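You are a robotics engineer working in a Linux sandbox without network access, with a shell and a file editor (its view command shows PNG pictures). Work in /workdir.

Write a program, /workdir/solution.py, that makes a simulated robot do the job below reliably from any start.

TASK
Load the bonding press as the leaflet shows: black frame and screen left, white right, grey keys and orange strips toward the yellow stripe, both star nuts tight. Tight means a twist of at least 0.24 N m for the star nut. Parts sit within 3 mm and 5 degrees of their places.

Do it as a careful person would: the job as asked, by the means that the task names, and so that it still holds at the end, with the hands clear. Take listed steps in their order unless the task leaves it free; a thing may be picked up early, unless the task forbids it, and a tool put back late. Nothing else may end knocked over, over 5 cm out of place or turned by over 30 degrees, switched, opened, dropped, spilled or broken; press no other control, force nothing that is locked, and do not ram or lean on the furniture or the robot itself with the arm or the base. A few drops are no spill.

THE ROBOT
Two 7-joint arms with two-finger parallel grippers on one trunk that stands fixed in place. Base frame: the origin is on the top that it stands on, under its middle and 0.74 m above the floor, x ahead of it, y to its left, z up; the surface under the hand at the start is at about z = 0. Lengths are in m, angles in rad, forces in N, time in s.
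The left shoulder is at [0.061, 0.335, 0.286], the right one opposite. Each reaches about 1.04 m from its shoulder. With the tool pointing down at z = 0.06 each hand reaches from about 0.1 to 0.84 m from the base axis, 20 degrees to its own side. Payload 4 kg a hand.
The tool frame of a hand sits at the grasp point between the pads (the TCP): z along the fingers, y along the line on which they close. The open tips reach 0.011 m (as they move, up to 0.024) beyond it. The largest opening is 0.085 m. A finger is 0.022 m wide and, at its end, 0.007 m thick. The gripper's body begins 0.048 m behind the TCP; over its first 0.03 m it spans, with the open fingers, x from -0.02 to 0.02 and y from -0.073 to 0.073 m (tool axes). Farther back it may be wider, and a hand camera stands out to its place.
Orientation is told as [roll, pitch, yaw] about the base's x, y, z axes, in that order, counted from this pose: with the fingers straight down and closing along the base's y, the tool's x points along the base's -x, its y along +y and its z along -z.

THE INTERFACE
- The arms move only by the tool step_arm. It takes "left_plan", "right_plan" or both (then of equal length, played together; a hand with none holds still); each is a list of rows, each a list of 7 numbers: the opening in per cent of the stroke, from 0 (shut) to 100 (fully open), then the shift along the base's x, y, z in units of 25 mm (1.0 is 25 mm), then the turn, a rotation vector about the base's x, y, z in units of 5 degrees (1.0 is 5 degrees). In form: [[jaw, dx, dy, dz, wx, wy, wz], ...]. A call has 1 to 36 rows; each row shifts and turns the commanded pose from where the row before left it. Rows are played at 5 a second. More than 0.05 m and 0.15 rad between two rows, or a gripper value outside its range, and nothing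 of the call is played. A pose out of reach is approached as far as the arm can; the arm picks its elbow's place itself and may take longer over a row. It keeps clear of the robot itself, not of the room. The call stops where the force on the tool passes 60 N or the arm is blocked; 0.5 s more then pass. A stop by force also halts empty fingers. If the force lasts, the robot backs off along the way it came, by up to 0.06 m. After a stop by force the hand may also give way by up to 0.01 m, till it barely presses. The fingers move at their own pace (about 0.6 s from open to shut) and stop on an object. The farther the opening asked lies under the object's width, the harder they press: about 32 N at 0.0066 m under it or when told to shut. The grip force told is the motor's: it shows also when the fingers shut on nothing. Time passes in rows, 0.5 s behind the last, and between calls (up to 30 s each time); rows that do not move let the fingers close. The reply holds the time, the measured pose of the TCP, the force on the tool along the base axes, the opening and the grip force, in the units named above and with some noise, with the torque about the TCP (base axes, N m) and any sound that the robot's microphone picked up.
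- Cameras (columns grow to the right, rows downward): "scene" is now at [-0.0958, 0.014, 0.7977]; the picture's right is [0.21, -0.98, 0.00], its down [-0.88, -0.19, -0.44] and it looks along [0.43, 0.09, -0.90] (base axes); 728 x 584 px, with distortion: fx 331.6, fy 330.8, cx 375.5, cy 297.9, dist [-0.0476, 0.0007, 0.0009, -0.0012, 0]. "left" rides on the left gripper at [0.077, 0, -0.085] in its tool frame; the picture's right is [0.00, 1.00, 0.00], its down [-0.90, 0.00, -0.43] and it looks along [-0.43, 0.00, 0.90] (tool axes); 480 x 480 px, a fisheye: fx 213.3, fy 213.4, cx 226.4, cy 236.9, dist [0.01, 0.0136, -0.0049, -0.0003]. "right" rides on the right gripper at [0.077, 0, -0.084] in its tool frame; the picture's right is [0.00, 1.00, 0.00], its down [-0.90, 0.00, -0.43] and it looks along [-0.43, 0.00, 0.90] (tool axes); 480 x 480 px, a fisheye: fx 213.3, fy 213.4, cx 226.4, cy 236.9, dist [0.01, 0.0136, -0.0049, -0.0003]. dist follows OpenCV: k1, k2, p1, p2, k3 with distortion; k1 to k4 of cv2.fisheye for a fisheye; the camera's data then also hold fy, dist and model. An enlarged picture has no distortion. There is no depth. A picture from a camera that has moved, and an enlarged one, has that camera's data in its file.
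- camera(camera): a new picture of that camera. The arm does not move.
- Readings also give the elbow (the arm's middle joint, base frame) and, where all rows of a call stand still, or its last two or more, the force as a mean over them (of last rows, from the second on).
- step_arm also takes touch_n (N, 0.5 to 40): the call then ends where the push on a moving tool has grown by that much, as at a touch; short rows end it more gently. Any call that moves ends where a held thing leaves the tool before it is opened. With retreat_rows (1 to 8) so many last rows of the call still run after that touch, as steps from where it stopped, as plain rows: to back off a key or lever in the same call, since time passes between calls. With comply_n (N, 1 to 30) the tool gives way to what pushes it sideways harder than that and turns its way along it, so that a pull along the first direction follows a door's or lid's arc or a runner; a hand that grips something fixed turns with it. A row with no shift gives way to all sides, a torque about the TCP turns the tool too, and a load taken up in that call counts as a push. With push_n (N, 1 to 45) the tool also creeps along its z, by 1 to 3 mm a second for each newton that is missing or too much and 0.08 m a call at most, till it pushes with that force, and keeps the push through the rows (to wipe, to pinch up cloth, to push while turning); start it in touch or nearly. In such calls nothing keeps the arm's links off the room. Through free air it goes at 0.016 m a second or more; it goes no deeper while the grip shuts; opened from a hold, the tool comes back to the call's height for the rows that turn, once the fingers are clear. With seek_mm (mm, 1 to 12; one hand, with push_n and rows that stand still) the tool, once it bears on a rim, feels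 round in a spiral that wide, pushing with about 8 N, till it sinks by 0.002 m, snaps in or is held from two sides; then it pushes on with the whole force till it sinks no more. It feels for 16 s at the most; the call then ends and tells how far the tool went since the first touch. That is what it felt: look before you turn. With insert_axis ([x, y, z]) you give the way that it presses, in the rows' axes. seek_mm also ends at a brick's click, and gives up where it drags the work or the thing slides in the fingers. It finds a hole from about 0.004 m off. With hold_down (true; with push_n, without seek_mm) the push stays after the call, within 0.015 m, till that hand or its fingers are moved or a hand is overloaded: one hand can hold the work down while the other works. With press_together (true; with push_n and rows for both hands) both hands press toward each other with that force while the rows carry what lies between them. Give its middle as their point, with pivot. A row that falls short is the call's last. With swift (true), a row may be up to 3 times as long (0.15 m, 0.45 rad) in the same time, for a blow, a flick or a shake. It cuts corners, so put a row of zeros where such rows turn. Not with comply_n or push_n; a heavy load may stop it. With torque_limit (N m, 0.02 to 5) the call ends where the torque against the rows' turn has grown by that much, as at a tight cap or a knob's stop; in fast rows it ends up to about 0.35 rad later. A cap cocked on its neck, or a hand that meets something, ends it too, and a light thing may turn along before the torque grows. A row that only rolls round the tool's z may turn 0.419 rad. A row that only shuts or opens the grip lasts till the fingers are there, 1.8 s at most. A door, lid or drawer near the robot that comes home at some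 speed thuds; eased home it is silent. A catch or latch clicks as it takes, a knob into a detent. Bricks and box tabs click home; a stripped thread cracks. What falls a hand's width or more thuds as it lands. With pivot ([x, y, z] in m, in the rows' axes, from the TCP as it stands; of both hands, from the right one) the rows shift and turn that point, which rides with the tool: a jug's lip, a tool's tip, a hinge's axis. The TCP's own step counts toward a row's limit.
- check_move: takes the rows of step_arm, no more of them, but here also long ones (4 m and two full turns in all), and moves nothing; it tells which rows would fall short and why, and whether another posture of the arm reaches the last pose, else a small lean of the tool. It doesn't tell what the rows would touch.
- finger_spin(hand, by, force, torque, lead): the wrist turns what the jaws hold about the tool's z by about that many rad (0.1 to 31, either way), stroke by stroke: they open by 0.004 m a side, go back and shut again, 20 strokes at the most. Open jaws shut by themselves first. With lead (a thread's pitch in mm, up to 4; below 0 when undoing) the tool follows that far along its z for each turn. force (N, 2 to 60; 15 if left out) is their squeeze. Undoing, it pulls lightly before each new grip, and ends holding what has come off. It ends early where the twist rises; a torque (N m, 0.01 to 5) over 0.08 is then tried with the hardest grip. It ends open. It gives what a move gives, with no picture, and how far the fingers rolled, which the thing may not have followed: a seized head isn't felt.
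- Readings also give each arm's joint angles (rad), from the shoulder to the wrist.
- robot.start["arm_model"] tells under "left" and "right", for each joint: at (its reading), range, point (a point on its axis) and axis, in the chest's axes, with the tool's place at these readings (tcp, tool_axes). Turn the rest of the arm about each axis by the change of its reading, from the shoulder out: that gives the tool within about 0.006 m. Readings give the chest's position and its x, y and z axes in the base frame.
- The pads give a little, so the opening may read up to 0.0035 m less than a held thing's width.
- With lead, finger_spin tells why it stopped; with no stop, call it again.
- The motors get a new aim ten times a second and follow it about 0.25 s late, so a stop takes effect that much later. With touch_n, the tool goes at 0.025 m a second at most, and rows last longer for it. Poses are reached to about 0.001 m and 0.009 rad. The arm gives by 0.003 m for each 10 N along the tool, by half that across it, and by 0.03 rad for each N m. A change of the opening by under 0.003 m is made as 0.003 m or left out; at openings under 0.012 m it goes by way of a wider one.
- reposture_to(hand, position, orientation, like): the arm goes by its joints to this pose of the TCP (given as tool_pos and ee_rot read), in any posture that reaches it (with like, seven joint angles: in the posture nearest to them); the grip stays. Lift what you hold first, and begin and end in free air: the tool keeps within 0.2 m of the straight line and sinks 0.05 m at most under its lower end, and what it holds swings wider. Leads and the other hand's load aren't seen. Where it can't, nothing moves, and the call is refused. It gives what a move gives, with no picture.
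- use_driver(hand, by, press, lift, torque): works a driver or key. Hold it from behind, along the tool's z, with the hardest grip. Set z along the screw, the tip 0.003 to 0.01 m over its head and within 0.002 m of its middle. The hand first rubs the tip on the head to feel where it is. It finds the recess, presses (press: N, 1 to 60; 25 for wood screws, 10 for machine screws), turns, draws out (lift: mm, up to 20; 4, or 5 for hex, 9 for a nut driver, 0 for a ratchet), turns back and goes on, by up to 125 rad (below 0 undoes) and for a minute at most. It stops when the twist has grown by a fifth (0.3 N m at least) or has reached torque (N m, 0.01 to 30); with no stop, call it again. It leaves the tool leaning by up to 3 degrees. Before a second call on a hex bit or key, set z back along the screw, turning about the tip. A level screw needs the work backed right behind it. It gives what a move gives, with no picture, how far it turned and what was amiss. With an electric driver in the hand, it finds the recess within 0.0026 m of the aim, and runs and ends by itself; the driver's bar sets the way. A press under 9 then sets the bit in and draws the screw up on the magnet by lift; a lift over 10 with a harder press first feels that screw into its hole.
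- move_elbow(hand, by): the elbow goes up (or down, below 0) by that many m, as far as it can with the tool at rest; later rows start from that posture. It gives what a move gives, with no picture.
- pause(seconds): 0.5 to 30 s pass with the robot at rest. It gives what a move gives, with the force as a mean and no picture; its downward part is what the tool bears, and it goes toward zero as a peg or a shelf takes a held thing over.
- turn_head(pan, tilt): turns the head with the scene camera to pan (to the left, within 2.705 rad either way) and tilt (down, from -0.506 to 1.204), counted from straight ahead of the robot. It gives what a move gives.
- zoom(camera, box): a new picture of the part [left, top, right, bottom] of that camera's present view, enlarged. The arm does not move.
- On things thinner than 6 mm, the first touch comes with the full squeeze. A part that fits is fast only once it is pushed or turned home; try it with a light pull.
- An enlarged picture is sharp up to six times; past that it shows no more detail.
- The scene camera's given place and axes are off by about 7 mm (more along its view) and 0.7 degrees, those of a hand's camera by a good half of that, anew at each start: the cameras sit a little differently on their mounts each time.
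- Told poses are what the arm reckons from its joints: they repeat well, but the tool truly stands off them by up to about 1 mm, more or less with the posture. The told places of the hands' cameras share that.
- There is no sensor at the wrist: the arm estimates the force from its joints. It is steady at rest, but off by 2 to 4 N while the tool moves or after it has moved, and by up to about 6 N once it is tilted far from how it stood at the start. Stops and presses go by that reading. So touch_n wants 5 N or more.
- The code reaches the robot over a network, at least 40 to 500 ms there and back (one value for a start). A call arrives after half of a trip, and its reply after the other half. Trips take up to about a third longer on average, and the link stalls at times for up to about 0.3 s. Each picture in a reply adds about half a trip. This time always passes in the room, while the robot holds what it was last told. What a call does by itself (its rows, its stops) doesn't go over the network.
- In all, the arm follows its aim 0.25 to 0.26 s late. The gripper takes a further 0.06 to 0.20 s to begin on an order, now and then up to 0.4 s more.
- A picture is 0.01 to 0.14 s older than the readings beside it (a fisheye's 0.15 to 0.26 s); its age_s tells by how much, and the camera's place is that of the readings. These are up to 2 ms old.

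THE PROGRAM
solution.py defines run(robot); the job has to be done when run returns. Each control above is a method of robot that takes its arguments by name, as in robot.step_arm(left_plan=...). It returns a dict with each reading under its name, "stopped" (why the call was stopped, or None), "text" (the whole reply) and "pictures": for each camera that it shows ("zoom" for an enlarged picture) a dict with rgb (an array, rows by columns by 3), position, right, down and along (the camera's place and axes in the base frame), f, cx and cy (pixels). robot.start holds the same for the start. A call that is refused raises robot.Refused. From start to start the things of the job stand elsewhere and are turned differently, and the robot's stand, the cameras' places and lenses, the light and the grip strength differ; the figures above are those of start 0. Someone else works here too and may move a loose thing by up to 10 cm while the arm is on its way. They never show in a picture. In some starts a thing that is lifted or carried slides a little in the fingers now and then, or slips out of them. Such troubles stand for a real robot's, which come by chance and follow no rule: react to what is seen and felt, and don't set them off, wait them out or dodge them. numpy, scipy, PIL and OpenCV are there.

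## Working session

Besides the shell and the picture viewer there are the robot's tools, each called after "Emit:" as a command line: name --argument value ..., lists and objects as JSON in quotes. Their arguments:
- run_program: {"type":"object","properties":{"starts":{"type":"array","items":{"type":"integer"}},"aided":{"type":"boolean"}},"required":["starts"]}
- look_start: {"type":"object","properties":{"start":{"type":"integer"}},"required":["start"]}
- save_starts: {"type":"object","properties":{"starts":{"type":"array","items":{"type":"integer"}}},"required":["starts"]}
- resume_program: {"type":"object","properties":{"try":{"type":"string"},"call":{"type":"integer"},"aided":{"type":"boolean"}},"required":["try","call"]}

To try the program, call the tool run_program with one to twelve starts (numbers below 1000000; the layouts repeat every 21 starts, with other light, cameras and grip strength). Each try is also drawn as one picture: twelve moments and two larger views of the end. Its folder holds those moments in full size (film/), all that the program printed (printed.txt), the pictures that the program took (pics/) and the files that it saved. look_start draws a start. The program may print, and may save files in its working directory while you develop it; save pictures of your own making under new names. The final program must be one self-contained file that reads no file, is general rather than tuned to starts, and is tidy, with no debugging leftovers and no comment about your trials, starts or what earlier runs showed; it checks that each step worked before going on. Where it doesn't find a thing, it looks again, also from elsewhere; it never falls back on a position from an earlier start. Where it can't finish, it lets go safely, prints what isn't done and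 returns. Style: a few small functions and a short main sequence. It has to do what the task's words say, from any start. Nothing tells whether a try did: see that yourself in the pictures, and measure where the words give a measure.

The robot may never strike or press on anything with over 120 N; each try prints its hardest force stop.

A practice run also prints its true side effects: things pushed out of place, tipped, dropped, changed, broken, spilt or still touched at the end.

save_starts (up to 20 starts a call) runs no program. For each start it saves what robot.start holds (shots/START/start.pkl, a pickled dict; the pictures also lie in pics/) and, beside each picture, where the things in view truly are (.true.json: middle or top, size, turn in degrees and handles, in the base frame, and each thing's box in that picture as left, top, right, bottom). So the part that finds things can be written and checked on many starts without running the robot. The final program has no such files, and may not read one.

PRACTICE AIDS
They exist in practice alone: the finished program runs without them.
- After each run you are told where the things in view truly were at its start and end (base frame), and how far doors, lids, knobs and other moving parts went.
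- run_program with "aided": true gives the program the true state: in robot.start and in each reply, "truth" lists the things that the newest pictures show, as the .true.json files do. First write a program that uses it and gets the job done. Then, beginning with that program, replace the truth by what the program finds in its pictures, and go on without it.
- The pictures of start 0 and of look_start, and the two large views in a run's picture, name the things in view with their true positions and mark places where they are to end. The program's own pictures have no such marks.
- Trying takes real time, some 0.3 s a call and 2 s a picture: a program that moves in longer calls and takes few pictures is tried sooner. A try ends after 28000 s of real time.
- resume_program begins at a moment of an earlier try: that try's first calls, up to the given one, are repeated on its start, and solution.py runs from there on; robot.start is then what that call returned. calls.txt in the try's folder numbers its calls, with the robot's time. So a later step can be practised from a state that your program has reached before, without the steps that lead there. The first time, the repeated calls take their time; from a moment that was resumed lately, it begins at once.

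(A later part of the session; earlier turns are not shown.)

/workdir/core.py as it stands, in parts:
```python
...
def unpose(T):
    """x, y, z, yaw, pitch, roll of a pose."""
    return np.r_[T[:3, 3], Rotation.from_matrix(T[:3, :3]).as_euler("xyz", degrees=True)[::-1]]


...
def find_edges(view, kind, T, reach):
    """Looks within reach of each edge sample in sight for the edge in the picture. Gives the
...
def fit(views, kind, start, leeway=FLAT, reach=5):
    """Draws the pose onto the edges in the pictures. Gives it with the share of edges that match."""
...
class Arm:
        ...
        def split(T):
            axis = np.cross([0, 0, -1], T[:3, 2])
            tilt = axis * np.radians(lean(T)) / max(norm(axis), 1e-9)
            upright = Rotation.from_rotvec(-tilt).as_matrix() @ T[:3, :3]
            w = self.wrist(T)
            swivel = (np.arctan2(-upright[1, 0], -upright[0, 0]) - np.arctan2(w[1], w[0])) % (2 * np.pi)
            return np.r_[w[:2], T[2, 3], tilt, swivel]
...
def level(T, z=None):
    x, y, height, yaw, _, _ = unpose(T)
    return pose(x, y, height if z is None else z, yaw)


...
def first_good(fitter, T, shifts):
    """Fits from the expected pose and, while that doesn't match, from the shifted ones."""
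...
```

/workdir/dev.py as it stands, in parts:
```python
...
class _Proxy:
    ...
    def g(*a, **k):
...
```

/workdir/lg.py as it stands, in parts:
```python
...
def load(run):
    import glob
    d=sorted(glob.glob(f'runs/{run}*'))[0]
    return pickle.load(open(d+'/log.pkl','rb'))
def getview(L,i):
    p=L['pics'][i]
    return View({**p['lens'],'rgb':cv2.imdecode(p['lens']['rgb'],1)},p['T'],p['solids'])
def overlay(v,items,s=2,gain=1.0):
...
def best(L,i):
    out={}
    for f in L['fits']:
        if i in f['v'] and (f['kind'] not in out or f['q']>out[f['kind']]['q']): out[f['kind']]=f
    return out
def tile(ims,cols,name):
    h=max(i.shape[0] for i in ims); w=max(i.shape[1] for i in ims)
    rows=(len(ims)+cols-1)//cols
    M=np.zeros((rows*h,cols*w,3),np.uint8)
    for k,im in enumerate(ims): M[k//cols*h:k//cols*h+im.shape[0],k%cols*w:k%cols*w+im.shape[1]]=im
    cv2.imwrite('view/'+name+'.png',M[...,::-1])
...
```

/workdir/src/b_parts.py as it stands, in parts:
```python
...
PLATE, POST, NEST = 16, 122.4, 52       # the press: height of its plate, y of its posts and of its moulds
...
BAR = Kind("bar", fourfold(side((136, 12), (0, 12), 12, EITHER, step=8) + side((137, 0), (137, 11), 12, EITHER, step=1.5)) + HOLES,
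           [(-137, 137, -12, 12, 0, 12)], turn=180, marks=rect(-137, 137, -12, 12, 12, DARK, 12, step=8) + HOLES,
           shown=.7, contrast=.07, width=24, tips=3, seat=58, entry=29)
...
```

```bash
cd /workdir; python3 sum.py 019 | cut -c1-300
```

```text
### runs/019_start1 ['The press is loaded and both nuts are tight.', 'END [1383.5, 662] real 575 s cpu 29']
   calibrated [-3.   6.4 -4.9 -0.5  0.3  0. ] [ 0.7  1.1 -9.3  0.6 -0.2 -0.2] [258.3  149.77   0.08] [0.89, 0.91, 0.95, 0.9, 0.91, 0.
  mould 1 @81            |L5/t-10 s-0.2 OK [258 202 30] 90.0 t0 (0.3 0.2 -0.4)
  mould -1 @114          |R11/t-25 ih0.51#42 s-0.5 OK [258 98 30] -89.0 t0 (0.0 -0.2 -0.0)
  black frame 1 @147     |L24/t-30 s1.2 OK [259 202 27] -90.0 t0 (0.1 0.4 0.6)
  white frame -1 @180    |L35/t-10 s0.3 OK [257 98 27] -90.0 t0 (-0.1 -0.2 -0.0)
  black screen 1 @212    |L14/t5 s-0.0 OK [258 201 32] -90.0 t1 (-0.2 -1.4 1.3) OK [259 202 31] -90.0 t0 (0.1 -0.0 1.0)
  white screen -1 @254   |L3/t-0 s-1.0 OK [258 97 32] -90.0 t1 (0.6 -0.9 1.2) OK [258 98 31] -90.0 t0 (-0.3 0.2 0.5)
  pad 1 @296             |R2/t-0 s-0.7 OK [259 202 35] -90.0 t0 (-0.2 0.1 -0.6)
  pad -1 @330            |L9/t-0 s-0.1 OK [259 98 35] -90.0 t0 (0.7 0.2 -0.1)
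  block 1 @364           |R2/t-0 GONE found@380 |R2/t-0 s0.3 OK [257 202 48] -90.0 t0 (-0.2 0.3 -0.3)
  block -1 @411          |R1/t-0 s0.3 OK [259 98 48] -90.0 t0 (-0.0 -0.2 -0.3)
  bar 0 @443             |L0/t-0/drag NODRAG |L0/t-0/drag |R0/t-0 s-1.6 OK [258 151 64] -90.0 t0 (1.3 0.1 -1.0)
  nut 1 @504             |L0/t-0 s-0.1 astray |R3/t-0 s-0.1 spin spin spin res+ OK [258 272 80] -63.0 t0 (-0.5 -0.4 -0.8)
  nut -1 @586            |R6/t15 s-0.1 astray |R0/t-0 s0.0 spin spin spin res+ OK [258 28 80] -64.0 t0 (-0.9 -0.4 -0.2)
### runs/019_start5 ["Stopped: the bar wasn't found. Not done: bar (across), nut (left), nut (right)", 'END [949.2, 710] real 435 s cpu 41']
   calibrated [ 1.3  2.5  2.2  0.1 -0.2 -0.1] [-3.8 -1.7 -1.2 -0.3  0.   0. ] [258.39  50.24  -0.19] [0.92, 0.88, 0.95, 0.93, 0.95, 0
  mould 1 @194           |L8/t-20 s-0.2 OK [258 102 30] 90.0 t0 (0.2 0.3 -0.4)
  mould -1 @226          |R12/t-25 s-0.6 OK [258 -2 30] -90.0 t0 (-0.0 -0.1 -0.1)
  black frame 1 @259     |R7/t-0 s0.5 OK [259 102 27] -90.0 t0 (-0.0 0.3 0.1)
  white frame -1 @291    |L44/t-15 s0.2 OK [257 -1 27] -90.0 t0 (0.1 0.5 -0.3)
  black screen 1 @326    |L3/t-0 s-0.3 OK [258 102 31] -90.0 t0 (0.4 -0.2 0.3) OK [258 102 31] -90.0 t0 (0.2 -0.4 0.5)
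  white screen -1 @370   |L3/t-0 s-0.2 OK [257 -2 31] -90.0 t0 (-1.1 -0.9 0.0) OK [258 -2 31] -90.0 t0 (-0.3 -0.2 0.1)
  pad 1 @413             |L6/t-0 s-0.8 OK [258 101 35] -90.0 t0 (-0.1 -0.9 -0.6)
  pad -1 @445            |R52/t-25 s-0.5 astray |R4/t-0 OK [259 -1 35] -90.0 t0 (0.7 0.7 -0.4)
  block 1 @491           |R10/t20/drag MOVED |R4/t-0/drag |R7/t-0 s0.5 OK [259 102 47] 90.0 t0 (0.1 0.3 0.1)
  block -1 @549          |R1/t-0 s0.6 OK [258 -1 48] -90.0 t0 (-0.8 0.6 0.0)
  bar 0 @581             
### runs/019_start6 ['The press is loaded and both nuts are tight.', 'END [1500.6, 794] real 627 s cpu 36']
   calibrated [ 2.5 -3.7 -4.4  0.1  0.1  0. ] [  0.3   1.  -10.5  -0.    0.    0.1] [258.21 150.03   0.34] [0.88, 0.89, 0.98, 0.92, 0
  mould 1 @173           |L5/t-10 s0.2 OK [258 202 30] 90.0 t0 (0.3 0.1 -0.2)
  mould -1 @204          |R11/t-25 ih0.58#82 s-0.4 OK [258 98 30] -89.0 t0 (0.1 -0.6 0.0)
  black frame 1 @239     |L20/t-25 s0.7 OK [259 201 27] -90.0 t0 (-0.3 -0.2 0.3)
  white frame -1 @272    |L24/t-10 s0.2 OK [257 99 27] -90.0 t0 (0.1 0.2 -0.1)
  black screen 1 @305    |L14/t5 s0.0 OK [258 203 32] -90.0 t1 (0.5 1.2 1.4) OK [258 201 31] -90.0 t0 (0.4 -0.3 0.8)
  white screen -1 @349   |L3/t-0 s-0.2 OK [257 100 32] -90.0 t1 (-1.0 1.5 1.0) OK [257 98 31] -90.0 t0 (-0.8 -0.6 0.4)
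  pad 1 @392             |R7/t-0 s-0.5 OK [258 202 35] -90.0 t0 (-0.2 0.6 -0.1)
  pad -1 @426            |R27/t-30 s4.3! s-0.7 OK [259 99 35] -90.0 t0 (0.2 0.2 -0.6)
  block 1 @472           |R2/t-0 s0.1 OK [257 202 48] -90.0 t0 (-0.2 0.7 -0.3)
  block -1 @505          |R1/t-0 MOVED |R1/t-0 s0.5 OK [259 98 48] -90.0 t0 (0.3 -0.0 -0.3)
  bar 0 @543             |L39/t-20 GONE found@587 |R0/t-0/drag NODRAG |R0/t-0/drag NODRAG |R0/t-0/drag |L1/t-0 s6.0! s0.1 OK [258 149 64] -90.0 t0 (-1.3 -0.8 0.5)
  nut 1 @672             |L0/t-0 s0.2 astray |R3/t-0 s-0.3 spin spin spin res+ OK [258 272 80] 176.0 t0 (-0.3 -0.5 -0.4)
  nut -1 @751            |R0/t-0 s0.1 spin spin spin res+ OK [258 28 80] -3.0 t0 (-0.2 -0.5 0.0)
### runs/019_start7 ['The press is loaded and both nuts are tight.', 'END [1354.4, 613] real 539 s cpu 23']
   calibrated [ 2.6  2.6  1.5 -0.2 -0.1  0. ] [ 0.8  4.  -5.6 -0.2 -0.4  0.1] [ 258.04 -150.04    0.04] [0.93, 0.86, 0.94, 0.87, 0.96
  mould 1 @93            |L11/t-25 ih0.59#40 s-0.1 OK [258 -98 30] 90.0 t0 (0.1 0.2 0.1)
  mould -1 @125          |R5/t-10 s0.0 OK [ 258 -202 30] 90.0 t0 (-0.3 0.1 -0.1)
  black frame 1 @158     |L1/t-0 s0.6 OK [259 -98 27] -90.0 t0 (-0.0 -0.3 -0.3)
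  white frame -1 @191    |L29/t-15 s0.2 OK [ 257 -202 27] -90.0 t0 (0.3 -0.6 -0.1)
  black screen 1 @224    |L4/t-0 s-1.5 OK [258 -99 31] -90.0 t0 (0.5 -0.1 0.3) OK [259 -98 31] -90.0 t0 (0.7 0.5 0.2)
  white screen -1 @268   |L3/t-0 s-0.9 OK [ 258 -202 31] -90.0 t0 (-0.8 -0.0 0.3) OK [ 258 -202 31] -90.0 t0 (0.2 0.4 0.1)
  pad 1 @310             |R24/t-25 s-0.6 OK [259 -98 35] -90.0 t0 (0.4 -0.2 -0.3)
  pad -1 @344            |R16/t-20 s-0.3 OK [ 259 -202 35] -90.0 t0 (0.6 0.0 -0.6)
  block 1 @376           |R2/t-0 s-0.2 OK [258 -99 48] 90.0 t0 (-0.5 -0.4 -0.1)
  block -1 @408          |R6/t-10 s0.2 OK [ 258 -201 48] 90.0 t0 (-1.3 0.5 -0.7)
  bar 0 @442             |R4/t-0 s0.1 OK [ 258 -151 64] -90.0 t0 (-1.3 0.2 0.1)
  nut 1 @475             |L0/t-0 s-0.1 spin spin spin res+ OK [258 -28 80] 166.0 t0 (0.5 0.1 -0.2)
  nut -1 @529            |R0/t-0 s-0.4 astray |L3/t-0 s-0.5 spin spin spin res+ OK [ 258 -272 80] 106.0 t0 (0.4 0.4 -0.3)
### runs/019_start8 ['The press is loaded and both nuts are tight.', 'END [1389.3, 741] real 586 s cpu 44']
   calibrated [ 0.1 -0.3  2.1  0.2 -0.1  0.2] [-3.1 -2.4 -1.6 -0.3 -0.1  0.3] [ 258.   -150.04   -0.05] [0.89, 0.87, 0.93, 0.88, 0.94
  mould 1 @90            |L9/t-20 SLIP@101 found@109 |L8/t-15 s-0.4 OK [258 -98 30] 90.0 t0 (-0.3 -0.3 0.0)
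  mould -1 @140          |R5/t-10 s1.4 OK [ 258 -202 30] 90.0 t0 (0.1 -0.5 -0.5)
  black frame 1 @173     |L6/t-0 SLIP@186 found@194 |L6/t-0 s0.4 OK [258 -98 27] -90.0 t0 (-0.9 -0.1 -0.4)
  white frame -1 @225    |L37/t-20 SLIP@239 found@247 |R52/t-20 ih0.51#73 ih0.61#75 s0.6 OK [ 258 -201 27] -90.0 t0 (-0.5 0.1 0.3)
  black screen 1 @279    |L3/t-0 SLIP@293 found@301 |L4/t-0 SLIP@314 found@358 |L40/t-0 NOGRASP |R10/t-0 GONE found@381 |R4/t-0 OK [258 -99 31] -90.0 t0 (0.6 -0.3 0.7) OK [258 -99 31] -90.0 t0 (0.6 -0.4 0.8)
  white screen -1 @403   |L2/t-0 s-0.5 OK [ 258 -201 31] -90.0 t0 (0.6 0.3 0.1) OK [ 258 -201 31] -90.0 t0 (0.7 -0.1 0.3)
  pad 1 @447             |R22/t-25 s-0.7 OK [259 -98 35] -90.0 t0 (0.2 0.0 -0.7)
  pad -1 @480            |R16/t-20 s-0.1 OK [ 259 -201 35] -90.0 t0 (-1.7 0.4 -1.5)
  block 1 @512           |R3/t-0 s0.3 OK [259 -97 48] -90.0 t0 (0.7 0.8 0.0)
  block -1 @545          |R5/t-10 s-0.0 OK [ 258 -202 48] -90.0 t0 (-1.2 -0.4 -0.1)
  bar 0 @577             |L0/t-0 s-0.5 OK [ 258 -151 64] -90.0 t0 (-1.5 -0.2 0.1)
  nut 1 @611             |L0/t-0 s0.2 spin spin spin res+ la0.6#173 OK [258 -28 80] -125.0 t0 (0.2 0.3 -0.1)
  nut -1 @653            |R0/t-0 s-0.2 astray |L3/t-0 s-0.4 spin spin spin res+ OK [ 258 -272 80] 168.0 t0 (0.6 0.4 -0.7)
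### runs/019_start9 ['The press is loaded and both nuts are tight.', 'END [1284.5, 578] real 522 s cpu 23']
   calibrated [ 1.2  2.1  6.4  0.1 -0.1 -0.1] [ 0.5  3.5  1.9 -0.2 -0.  -0.2] [257.43 -50.25  -0.05] [0.9, 0.87, 0.94, 0.91, 0.95, 0.
  mould 1 @91            |L12/t-30 la0.59#37 ih0.59#38 ih0.58#40 s-0.6 OK [258 2 30] 90.0 t0 (0.2 0.2 -0.4)
  mould -1 @123          |R2/t-5 s-0.2 OK [ 258 -102 30] -90.0 t0 (-0.1 -0.2 0.2)
  black frame 1 @158     |R7/t-0 s0.7 OK [259 3 27] -90.0 t0 (0.2 0.7 0.1)
  white frame -1 @190    |L32/t-20 s0.1 OK [ 257 -102 27] -90.0 t0 (0.3 -0.5 -0.4)
  black screen 1 @225    |L5/t-0 s-0.3 OK [259 3 31] -90.0 t0 (0.3 0.1 0.3) OK [258 2 31] -90.0 t0 (0.0 -0.2 0.1)
  white screen -1 @269   |L3/t-0 s-0.9 OK [ 259 -102 32] -90.0 t1 (0.4 -0.5 -0.2) OK [ 259 -102 31] -90.0 t0 (0.1 0.3 0.0)
  pad 1 @312             |L12/t-0 s-0.1 OK [259 1 35] -90.0 t0 (0.4 -0.6 -0.3)
  pad -1 @344            |R22/t-25 s-0.5 OK [ 259 -101 35] -90.0 t0 (-1.4 0.2 -1.0)
  block 1 @377           |R4/t5 s0.4 OK [258 2 48] -90.0 t0 (0.1 0.2 0.6)
  block -1 @409          |R1/t-0 s0.4 OK [ 258 -101 48] -90.0 t0 (-0.2 0.6 0.3)
  bar 0 @441             |R1/t-0 s0.7 OK [258 -49 64] -90.0 t0 (0.7 0.2 0.9)
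  nut 1 @473             |L6/t-0 s-0.4 spin spin spin res+ OK [258 72 80] -8.0 t0 (0.6 0.0 -0.7)
  nut -1 @522            |R3/t-0 s0.0 spin spin spin res+ OK [ 258 -172 80] -130.0 t0 (0.4 0.4 -0.4)
```

```bash
cd /workdir && cat > t13.py <<'E'
import sys
from lg import *
run,kind=sys.argv[1:3]
L=load(run); seen={}
for f in L['fits']:
    if f['kind']==kind and 'detect' in f['who']:
        seen.setdefault((f['v'][0],'settle' in f['who']),[]).append(f)
for (i,z),fs in seen.items():
    print(i,'zoom' if z else 'wide',L['pics'][i]['lens'].get('model'),L['pics'][i]['lens']['rgb'].size,fs[0]['call'],' '.join(f"{f['q']:.2f}{np.rint(unpose(f['T'])[:4]).astype(int)}" for f in sorted(fs,key=lambda f:-f['q'])[:4]))
E
python3 t13.py 019_start5 bar | head -50; python3 t13.py 019_start6 bar | head -50
```

```text
8 wide fisheye 92628 62 0.57[379  53  -1  88] 0.41[382 249  -1  73] 0.36[289 270   0 158] 0.36[345  54  -1  90]
22 zoom None 98885 64 0.45[379  57   2  88] 0.42[378  55  -2  88]
23 zoom None 104975 66 0.40[382 247   0  73] 0.37[382 247  -1  73]
24 zoom None 89068 68 0.28[290 271   1 158] 0.24[287 270  -4 158]
25 zoom None 99096 70 0.29[345  54  -2  90] 0.27[345  54  -1  90]
30 wide fisheye 74208 92 0.46[ 286 -453    0   53] 0.34[ 161 -184    0  148] 0.24[ 243 -390    0   81] 0.23[  69 -114    0  176]
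36 zoom None 55784 94 0.23[ 292 -445   -4   56] 0.18[ 287 -452    0   52]
37 zoom None 61913 96 0.24[ 161 -185   -1  148] 0.21[ 162 -185   -1  149]
39 wide radial 144549 101 0.59[291 229  -6 179] 0.53[367  57  -2  95] 0.37[165 132  -5  93] 0.36[164 269   1  92]
41 zoom None 111572 102 0.44[ 291  227   -7 -180] 0.36[ 293  230  -13 -180]
42 zoom None 100080 103 0.35[365  57  -1  94] 0.34[366  56  -2  96]
43 zoom None 97267 104 0.15[163 131  -4  94] 0.12[165 133  -6  93]
44 zoom None 104530 105 0.16[164 269   1  93] 0.16[164 268   2  93]
45 wide fisheye 94331 108 0.63[281 285  -1   1] 0.55[298 312   0  14] 0.52[201 391   1   1] 0.51[296 390   1  -1]
46 zoom None 93222 110 0.42[281 286  -1   2] 0.37[280 285  -2   2]
47 zoom None 92372 112 0.33[297 312  -1  14] 0.31[297 312   0  14]
48 zoom None 87682 114 0.38[204 392   6   1] 0.35[203 393   6   2]
49 zoom None 89894 116 0.40[300 384  -6  -5] 0.31[296 392   1  -1]
50 wide fisheye 72758 120 0.47[253 -95   0   5] 0.42[ 271 -265    1   82] 0.36[ 256 -375   -2   86] 0.31[ 192 -150    0  128]
51 zoom None 67834 122 0.45[253 -94   0   0] 0.33[253 -94   0   3]
52 zoom None 65445 124 0.20[ 271 -265    1   82] 0.19[ 271 -265    2   82]
53 zoom None 56818 126 0.28[ 256 -374   -4   86] 0.26[ 258 -374   -3   86]
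54 zoom None 60810 128 0.16[ 188 -152    0  130] 0.15[ 188 -153   -1  130]
55 wide fisheye 101008 133 0.57[285 331   0   0] 0.43[358  60  -1  85] 0.40[279 230   0 176] 0.38[299 229   0 177]
56 zoom None 94184 135 0.47[285 329   0   0] 0.40[285 330  -1   0]
57 zoom None 86389 137 0.40[359  59   1  85] 0.36[357  59   0  85]
58 zoom None 92923 139 0.34[279 230  -2 176] 0.31[279 229   0 178]
59 zoom None 92376 141 0.28[297 227   0 176] 0.27[297 228  -1 177]
60 wide fisheye 85385 146 0.41[354  58  -2  90] 0.41[297 229  -1 179] 0.39[285 329   0   1] 0.38[279 229  -4 176]
61 zoom None 60164 148 0.28[354  55  -3  90] 0.26[354  58  -1  90]
62 zoom None 71053 150 0.36[293 230  -5 179] 0.36[292 229  -1 178]
63 zoom None 69332 152 0.34[283 329  -1  -2] 0.29[284 331  -3   0]
64 zoom None 70341 154 0.35[279 229  -5 176] 0.34[279 228  -4 176]
65 wide fisheye 88930 158 0.56[282 285   0   2] 0.55[283 382  -1   0] 0.46[301 389   0   0] 0.44[201 387  -1   4]
66 zoom None 93020 160 0.40[280 288   2   4] 0.39[282 286  -1   2]
67 zoom None 91638 162 0.56[284 381  -1   0] 0.53[284 381  -2   0]
68 zoom None 93621 164 0.52[300 388  -3   0] 0.51[299 388  -3   1]
69 zoom None 92916 166 0.42[201 388  -1   4] 0.39[201 388  -1   3]
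70 wide fisheye 68044 170 0.59[320 -93   0   3] 0.35[ 262 -317    0  158] 0.35[355  39   0 103] 0.22[ 131 -150    0   96]
71 zoom None 60039 172 0.30[322 -93   0   2] 0.30[322 -92   0   2]
72 zoom None 64397 174 0.33[ 262 -318    0  158] 0.32[ 262 -317    0  158]
73 zoom None 52742 176 0.24[356  36  -2 102] 0.18[355  39   0 104]
74 wide fisheye 98285 180 0.47[293 382  -3 178] 0.43[244 178   0  10] 0.40[500 397  -1 110] 0.36[347  57   0  90]
75 zoom None 86436 182 0.33[293 382  -3 177] 0.31[293 382  -3 178]
76 zoom None 93041 184 0.21[245 179   1  11] 0.20[244 179   0  11]
77 zoom None 99556 186 0.33[499 399  -3 109] 0.32[500 397  -2 110]
78 zoom None 83398 188 0.22[346  58  -1  90] 0.21[346  58  -1  91]
79 wide fisheye 74729 192 0.35[ 247 -317    0  125] 0.30[ 200 -475    0   54] 0.29[ 266 -289    0   83] 0.26[ 276 -428    0   30]
80 zoom None 55453 194 0.27[ 247 -317    0  125] 0.23[ 246 -318   -2  125]
173 wide fisheye 90948 586 0.55[192 130  14   0] 0.52[190 122   0   0] 0.52[379  67  11  88] 0.47[176 122   0   1]
8 wide fisheye 109800 52 0.52[ 255 -176   -1  177] 0.37[202 196   0  50] 0.36[358 131   0  95] 0.36[288 399  -1 159]
18 zoom None 119908 54 0.54[ 258 -173   -1  178] 0.52[ 254 -176   -2 -180]
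19 zoom None 98421 56 0.19[203 197   0  51] 0.17[202 196  -1  50]
20 zoom None 101585 58 0.22[357 130   0  95] 0.20[356 129  -2  95]
21 zoom None 104945 60 0.28[289 399  -4 158] 0.26[288 400   0 159]
26 wide fisheye 79479 74 0.40[ 232 -192    1   78] 0.34[ 232 -220    0   77] 0.31[  60 -116    0   27] 0.27[ 266 -181   -2  168]
28 zoom None 69474 76 0.29[ 233 -191    3   78] 0.29[ 232 -191    2   78]
29 zoom None 69172 78 0.29[ 233 -221   -1   77] 0.28[ 231 -220   -1   77]
30 zoom None 66952 80 0.11[  60 -117    0   27] 0.10[  60 -117    0   27]
32 wide radial 187266 85 0.57[366 146  -5  92] 0.48[506 244   4  87] 0.46[286 357  -2   0] 0.43[307 356  -4   2]
34 zoom None 157344 86 0.37[362 145   2  92] 0.35[364 146  -2  93]
35 zoom None 189249 87 0.31[506 245   5  88] 0.30[503 244   8  87]
36 zoom None 168247 88 0.36[290 362 -13   0] 0.33[285 357  -1   1]
37 zoom None 168161 89 0.38[310 358  -9   2] 0.38[308 355  -4   2]
38 wide fisheye 106463 93 0.57[281 413  -1   3] 0.53[292 517   0   1] 0.34[343 294   0  86] 0.33[117 656   0  20]
39 zoom None 106413 95 0.44[280 410  -4   3] 0.39[281 412  -3   4]
40 zoom None 102553 97 0.60[292 515  -2   2] 0.40[291 518  -1   2]
41 zoom None 96058 99 0.13[342 293   0  86] 0.12[343 296  -1  86]
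42 zoom None 91353 101 0.19[115 656   0  20] 0.17[117 656   0  20]
43 wide fisheye 74602 105 0.42[ 228 -207   -2   75] 0.39[ 240 -310    0   90] 0.34[ 261 -281   -1  108] 0.30[ 317 -315   -2    3]
44 zoom None 68886 107 0.42[ 229 -206   -1   76] 0.35[ 227 -207   -1   75]
45 zoom None 65434 109 0.34[ 240 -307    3   91] 0.28[ 239 -308    0   90]
46 zoom None 65774 111 0.26[ 265 -283   -1  107] 0.23[ 264 -284    1  107]
47 zoom None 62049 113 0.28[ 316 -315   -3    3] 0.26[ 317 -314   -6    3]
48 wide fisheye 113004 118 0.50[297 360  -1   0] 0.48[279 458   0   2] 0.46[280 360  -1   0] 0.41[203 362   0 175]
49 zoom None 102204 120 0.32[297 360  -1   2] 0.28[296 358   2   0]
50 zoom None 101141 122 0.43[278 458   0   1] 0.39[278 458  -1   2]
51 zoom None 103466 124 0.37[279 360  -1   0] 0.36[279 359  -1   0]
52 zoom None 100009 126 0.30[204 361   0 173] 0.29[203 362  -1 173]
53 wide fisheye 84846 131 0.45[234 350  -1   2] 0.42[298 351   0   1] 0.41[276 355   0   0] 0.32[356 142  -1  94]
54 zoom None 73042 133 0.40[234 349  -2   2] 0.33[235 350  -1   3]
55 zoom None 73699 135 0.52[298 351  -4   4] 0.37[293 351  -2   2]
56 zoom None 72554 137 0.44[277 355  -2  -2] 0.39[276 354   0   0]
57 zoom None 60170 139 0.35[358 143   0  95] 0.35[356 143  -2  95]
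58 wide fisheye 100790 143 0.53[280 516  -1   2] 0.52[304 405  -1  -1] 0.46[296 502  -2 178] 0.46[283 413  -1   3]
59 zoom None 102641 145 0.57[279 517  -2   3] 0.40[280 514  -3   2]
60 zoom None 102077 147 0.35[304 405   1  -2] 0.35[304 405   0  -2]
61 zoom None 101713 149 0.39[300 501  -5 175] 0.37[296 501  -3 178]
62 zoom None 102120 151 0.46[284 413   0   2] 0.41[285 414  -2   2]
63 wide fisheye 72731 155 0.37[ 321 -308   -2    2] 0.30[ 113 -110    0  167] 0.30[ 243 -225    0   -1] 0.27[ 355 -243    0   26]
64 zoom None 65844 157 0.27[ 322 -308   -4    2] 0.27[ 322 -307   -5    2]
65 zoom None 63066 159 0.37[ 111 -114   -2  171] 0.28[ 112 -117   -1  170]
66 zoom None 69087 161 0.16[ 242 -226   -1   -1] 0.16[ 242 -226    0   -1]
67 wide fisheye 107127 165 0.53[290 505   0 175] 0.43[286 395  -1 161] 0.39[275 419  -2   5] 0.37[276 515  -3   0]
68 zoom None 95329 167 0.38[290 505   0 174] 0.37[290 505  -1 174]
69 zoom None 101623 169 0.30[286 395  -1 161] 0.29[288 391  -7 159]
70 zoom None 98511 171 0.28[275 419   0   4] 0.27[275 419  -1   4]
71 zoom None 95703 173 0.65[278 513  -5   2] 0.64[278 513  -3   2]
162 wide fisheye 99781 553 0.47[249 387  -2  92] 0.45[321 513  30   2] 0.44[171 384  -1  92] 0.42[225 383  47  95]
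163 zoom None 97839 555 0.53[249 387  -4  92] 0.47[248 387  -5  92]Exception ignored on flushing sys.stdout:
BrokenPipeError: [Errno 32] Broken pipe
```

```bash
cd /workdir && python3 - <<'E'
from lg import *
ims=[]
for run,idx in (('019_start5',(8,22,42,55)),('019_start6',(8,32,34,71))):
    L=load(run)
    for i in idx:
        v=getview(L,i); b=best(L,i)
        im=overlay(v,[(BAR,b['bar']['T'])],1.0)
        im=cv2.resize(im,(500,int(500*im.shape[0]/im.shape[1])))
        cv2.putText(im,f"{run} #{i} {b['bar']['q']:.2f}",(5,16),0,.5,(255,255,0),1); ims.append(im)
tile(ims,4,'a')
E
```

```text
(no output)
```

View /workdir/view/a.png

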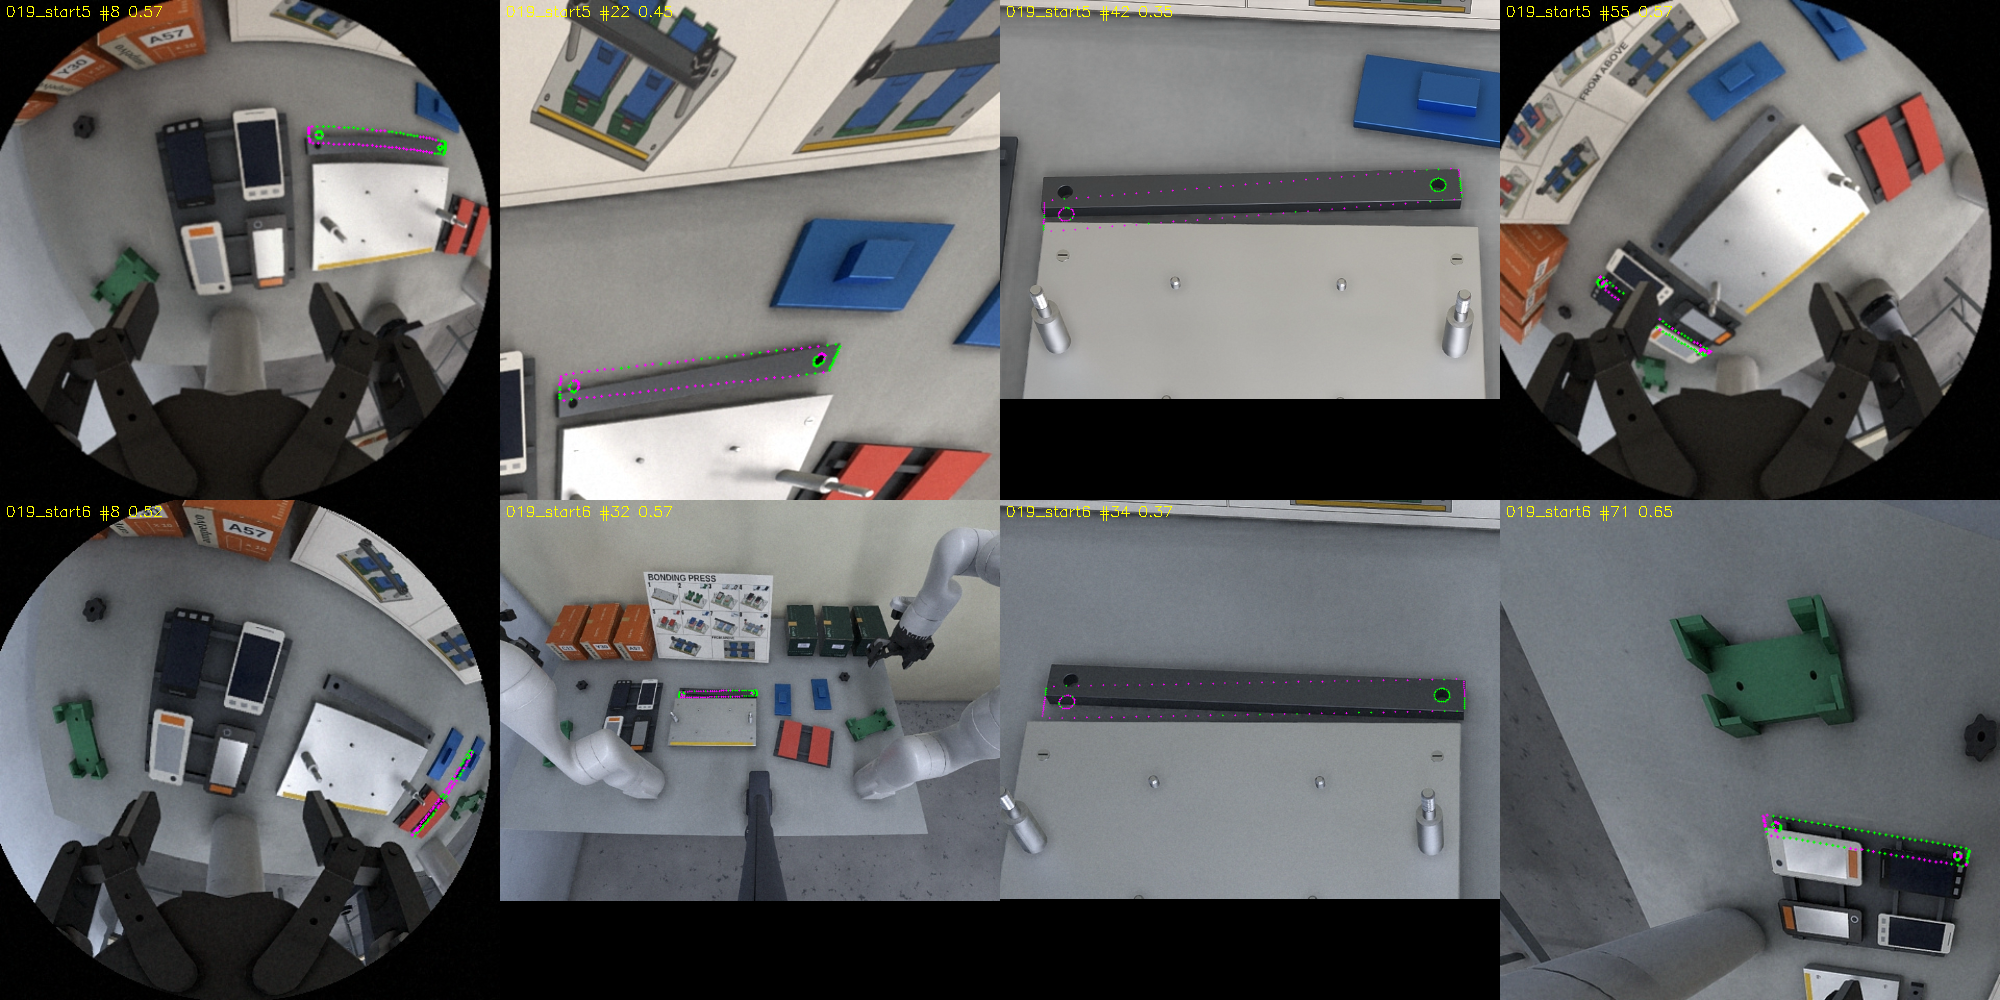

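```bash
cd /workdir && ls runs/019_start5 runs | head -60; ls shots/5 shots/5/pics; cat > t14.py <<'E'
import sys,glob,json,re,time
from lg import *
def truth(start):
    d={}
    for f in glob.glob(f'shots/{start%21}/**/*.true.json',recursive=True):
        j=json.load(open(f))
        for t in (j if isinstance(j,list) else j.get('things',j)):
            if isinstance(t,dict) and 'bar' in t['name']: return t
def groups(v,T):
    e=find_edges(v,BAR,T,.6)
    if e is None: return ''
    p,ac,off,sc,st=e
    m=(abs(off)<np.maximum(.8,.3*sc))*np.clip(2*st/BAR.contrast-1,0,1)
    hole=(abs(abs(p[:,0])-POST)<5.1)&(abs(p[:,1])<6); end=abs(p[:,0])>136.5
    G=[hole&(p[:,0]>0),hole&(p[:,0]<0),end&(p[:,0]>0),end&(p[:,0]<0),~hole&~end&(p[:,1]>0),~hole&~end&(p[:,1]<0)]
    return ' '.join('%.1f'%m[g].mean() if g.any() else ' - ' for g in G)+'  hs %.2f'%np.median(st[hole]) if hole.any() else ''
for run in sys.argv[1:]:
    L=load(run); seen={}; t=truth(int(run.split('start')[1])); c=np.array(t['centre'])*1000
    for f in L['fits']:
        if f['kind']=='bar' and 'detect' in f['who'] and 'settle' in f['who']: seen.setdefault(f['v'][0],f)
    for i,f in list(seen.items())[:22]:
        v=getview(L,i); true=norm(f['start'][:2,3]-c[:2])<40
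        shifts=[(x,y,0,yaw) for x,y,yaw in itertools.product((0,7,-7),(0,7,-7),(0,3.3,-3.3))][1:]
        T,q=first_good(lambda T:fit([v],BAR,level(T),(10,10,3,8,.15,.15)),f['start'],shifts)
        if true or q>.5: print(run,i,'TRUE ' if true else 'false','%.2f>%.2f'%(f['q'],q),np.rint(unpose(T)[:2]-c[:2]),groups(v,T))
E
time python3 t14.py 019_start5 019_start6 019_start1 019_start7 019_start8 019_start9 018_start2 018_start4 017_start2
```

```text
runs:
002_start5
003_start5
004_start5
005_start5
006_start15
007_start15
008_start0
008_start2
009_start16
010_start0
011_start0
012_start0
013_start0
014_start0
015_start1
016_start1
016_start13
016_start16
016_start19
017_start1
017_start2
017_start3
018_start1
018_start2
018_start4
019_start1
019_start5
019_start6
019_start7
019_start8
019_start9

runs/019_start5:
calls.txt
film
film.png
log.pkl
pics
printed.txt
solution.py
shots/5:
pics
start.pkl

shots/5/pics:
000_left.json
000_left.png
000_left.true.json
000_right.json
000_right.png
000_right.true.json
000_scene.json
000_scene.png
000_scene.true.json
019_start5 22 TRUE  0.45>0.91 [-1.  0.] 1.0 0.8 1.0 1.0 0.8 1.0  hs 0.71
019_start5 25 TRUE  0.29>0.39 [-19.  -1.] 0.1 0.0 0.8 0.7 1.0 0.1  hs 0.02
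019_start5 42 TRUE  0.34>0.95 [-0.  0.] 0.9 1.0 0.9 1.0 1.0 1.0  hs 0.53
019_start5 49 false 0.31>0.55 [-78. 331.] 0.4 0.0 0.0 0.9 0.9 0.8  hs 0.01
019_start5 57 TRUE  0.36>0.36 [-14.   3.] 0.7 0.4 0.6 0.1 0.3 0.1  hs 0.46
019_start6 18 false 0.54>0.52 [-113. -319.] 0.8 0.5 0.8 0.6 0.5 0.2  hs 0.47
019_start6 20 TRUE  0.20>0.45 [-12.  -6.] 0.6 1.0 0.3 0.5 0.3 0.2  hs 0.76
019_start6 34 TRUE  0.37>0.92 [0. 0.] 0.8 1.0 1.0 0.4 1.0 1.0  hs 0.43
019_start1 19 TRUE  0.44>0.51 [-4. -1.] 0.0 0.8 0.7 0.9 0.7 0.2  hs 0.39
019_start1 31 TRUE  0.89>0.87 [-1. -0.] 0.7 0.9 1.0 0.4 1.0 1.0  hs 0.48
019_start7 34 TRUE  0.65>0.67 [ 0. -1.] 0.6 0.5 1.0 1.0 1.0 0.2  hs 0.46
019_start8 31 TRUE  0.63>0.65 [ 0. -0.] 0.5 0.5 1.0 1.0 1.0 0.2  hs 0.48
019_start9 32 TRUE  0.87>0.85 [-1. -1.] 0.8 1.0 1.0 1.0 1.0 0.6  hs 0.63
018_start2 32 TRUE  0.68>0.69 [-1. -1.] 0.5 1.0 1.0 0.9 0.1 0.9  hs 0.51
018_start4 32 TRUE  0.63>0.56 [-0. -3.] 0.5 0.2 1.0 1.0 0.2 0.9  hs 0.40
017_start2 55 TRUE  0.68>0.73 [-1. -0.] 0.9 0.7 1.0 0.9 0.1 1.0  hs 0.53
017_start2 173 false 0.85>0.81 [16. 55.] 0.5 0.8 1.0 1.0 0.8 1.0  hs 0.56
real	0m26.429s
user	0m26.509s
sys	0m0.064s
```

```bash
cd /workdir && grep -n -A14 "== bar" runs/019_start1/printed.txt | cut -c1-200; sed -n 452,472p runs/019_start1/calls.txt | cut -c1-260
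```

```text
199:== bar 0 at call [687.3, 443]
200- [443] route <bar [362.14 167.62   2.46  87.72  -0.01   0.01]> -> <left cost 0 grip [ 0.   0.  35.5  0.  -0.   0. ] to [121.52  -0.01   2.46  87.64] DRAG>
201- [449] look_at <bar [362.93 167.83   0.57  87.68  -0.01  -0.  ]> -> view q=0.81/2 #120 truth [363 168   6] -92.0 t0
202- [452] look_at <bar [362.54 166.94  -0.6   87.78  -0.01  -0.  ]> -> view q=0.84/2 #121 truth [363 168   6] -92.0 t0
203- [452] approach -> there
204-      jaws 0: width 0.0 squeeze 23.5 z 52.9 F [2.2, 0.8, 1.2] tq before 0.38
205- [458] drag -> False
206- [458] route <bar [362.54 166.94  -0.6   87.78  -0.01  -0.  ]> -> <left cost 0 grip [ 0.   0.  35.5  0.  -0.   0. ] to [121.92  -0.68  -0.6   87.7 ] DRAG>
207- [463] look_at <bar [362.83 167.65   0.4   87.77  -0.01  -0.  ]> -> view q=0.87/2 #122 truth [363 168   6] -92.0 t0
208- [466] look_at <bar [363.04 167.08   0.34  87.69   0.01  -0.  ]> -> view q=0.87/2 #123 truth [363 168   6] -92.0 t0
209- [466] approach -> there
210-      jaws 0: width 0.0 squeeze 23.6 z 52.7 F [0.3, 1.3, 1.8] tq before 0.23
211- [472] drag -> True
212- [472] route <bar [380.9  148.8    0.    87.78   0.     0.  ]> -> <right cost 0 grip [  0.     0.    27.03 180.    -0.     0.  ] to [ 0. -0. 58. 90.]>
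213- [478] look_at <bar [380.32 148.78   0.34  88.27   0.01   0.  ]> -> view q=0.81/2 #124 truth [380 150   6] -92.0 t0
452 705.8 s camera
453 707.6 s step_arm
454 708.5 s step_arm
455 711.3 s step_arm
456 712.2 s step_arm
457 713.9 s step_arm
458 716.0 s step_arm
459 718.3 s step_arm
460 719.2 s step_arm
461 720.4 s step_arm
462 721.6 s pause
463 721.8 s camera
464 725.6 s step_arm
465 726.8 s pause
466 727.0 s camera
467 728.6 s step_arm
468 729.5 s step_arm
469 732.2 s step_arm
470 733.8 s step_arm
471 737.1 s step_arm
472 739.0 s step_arm
```

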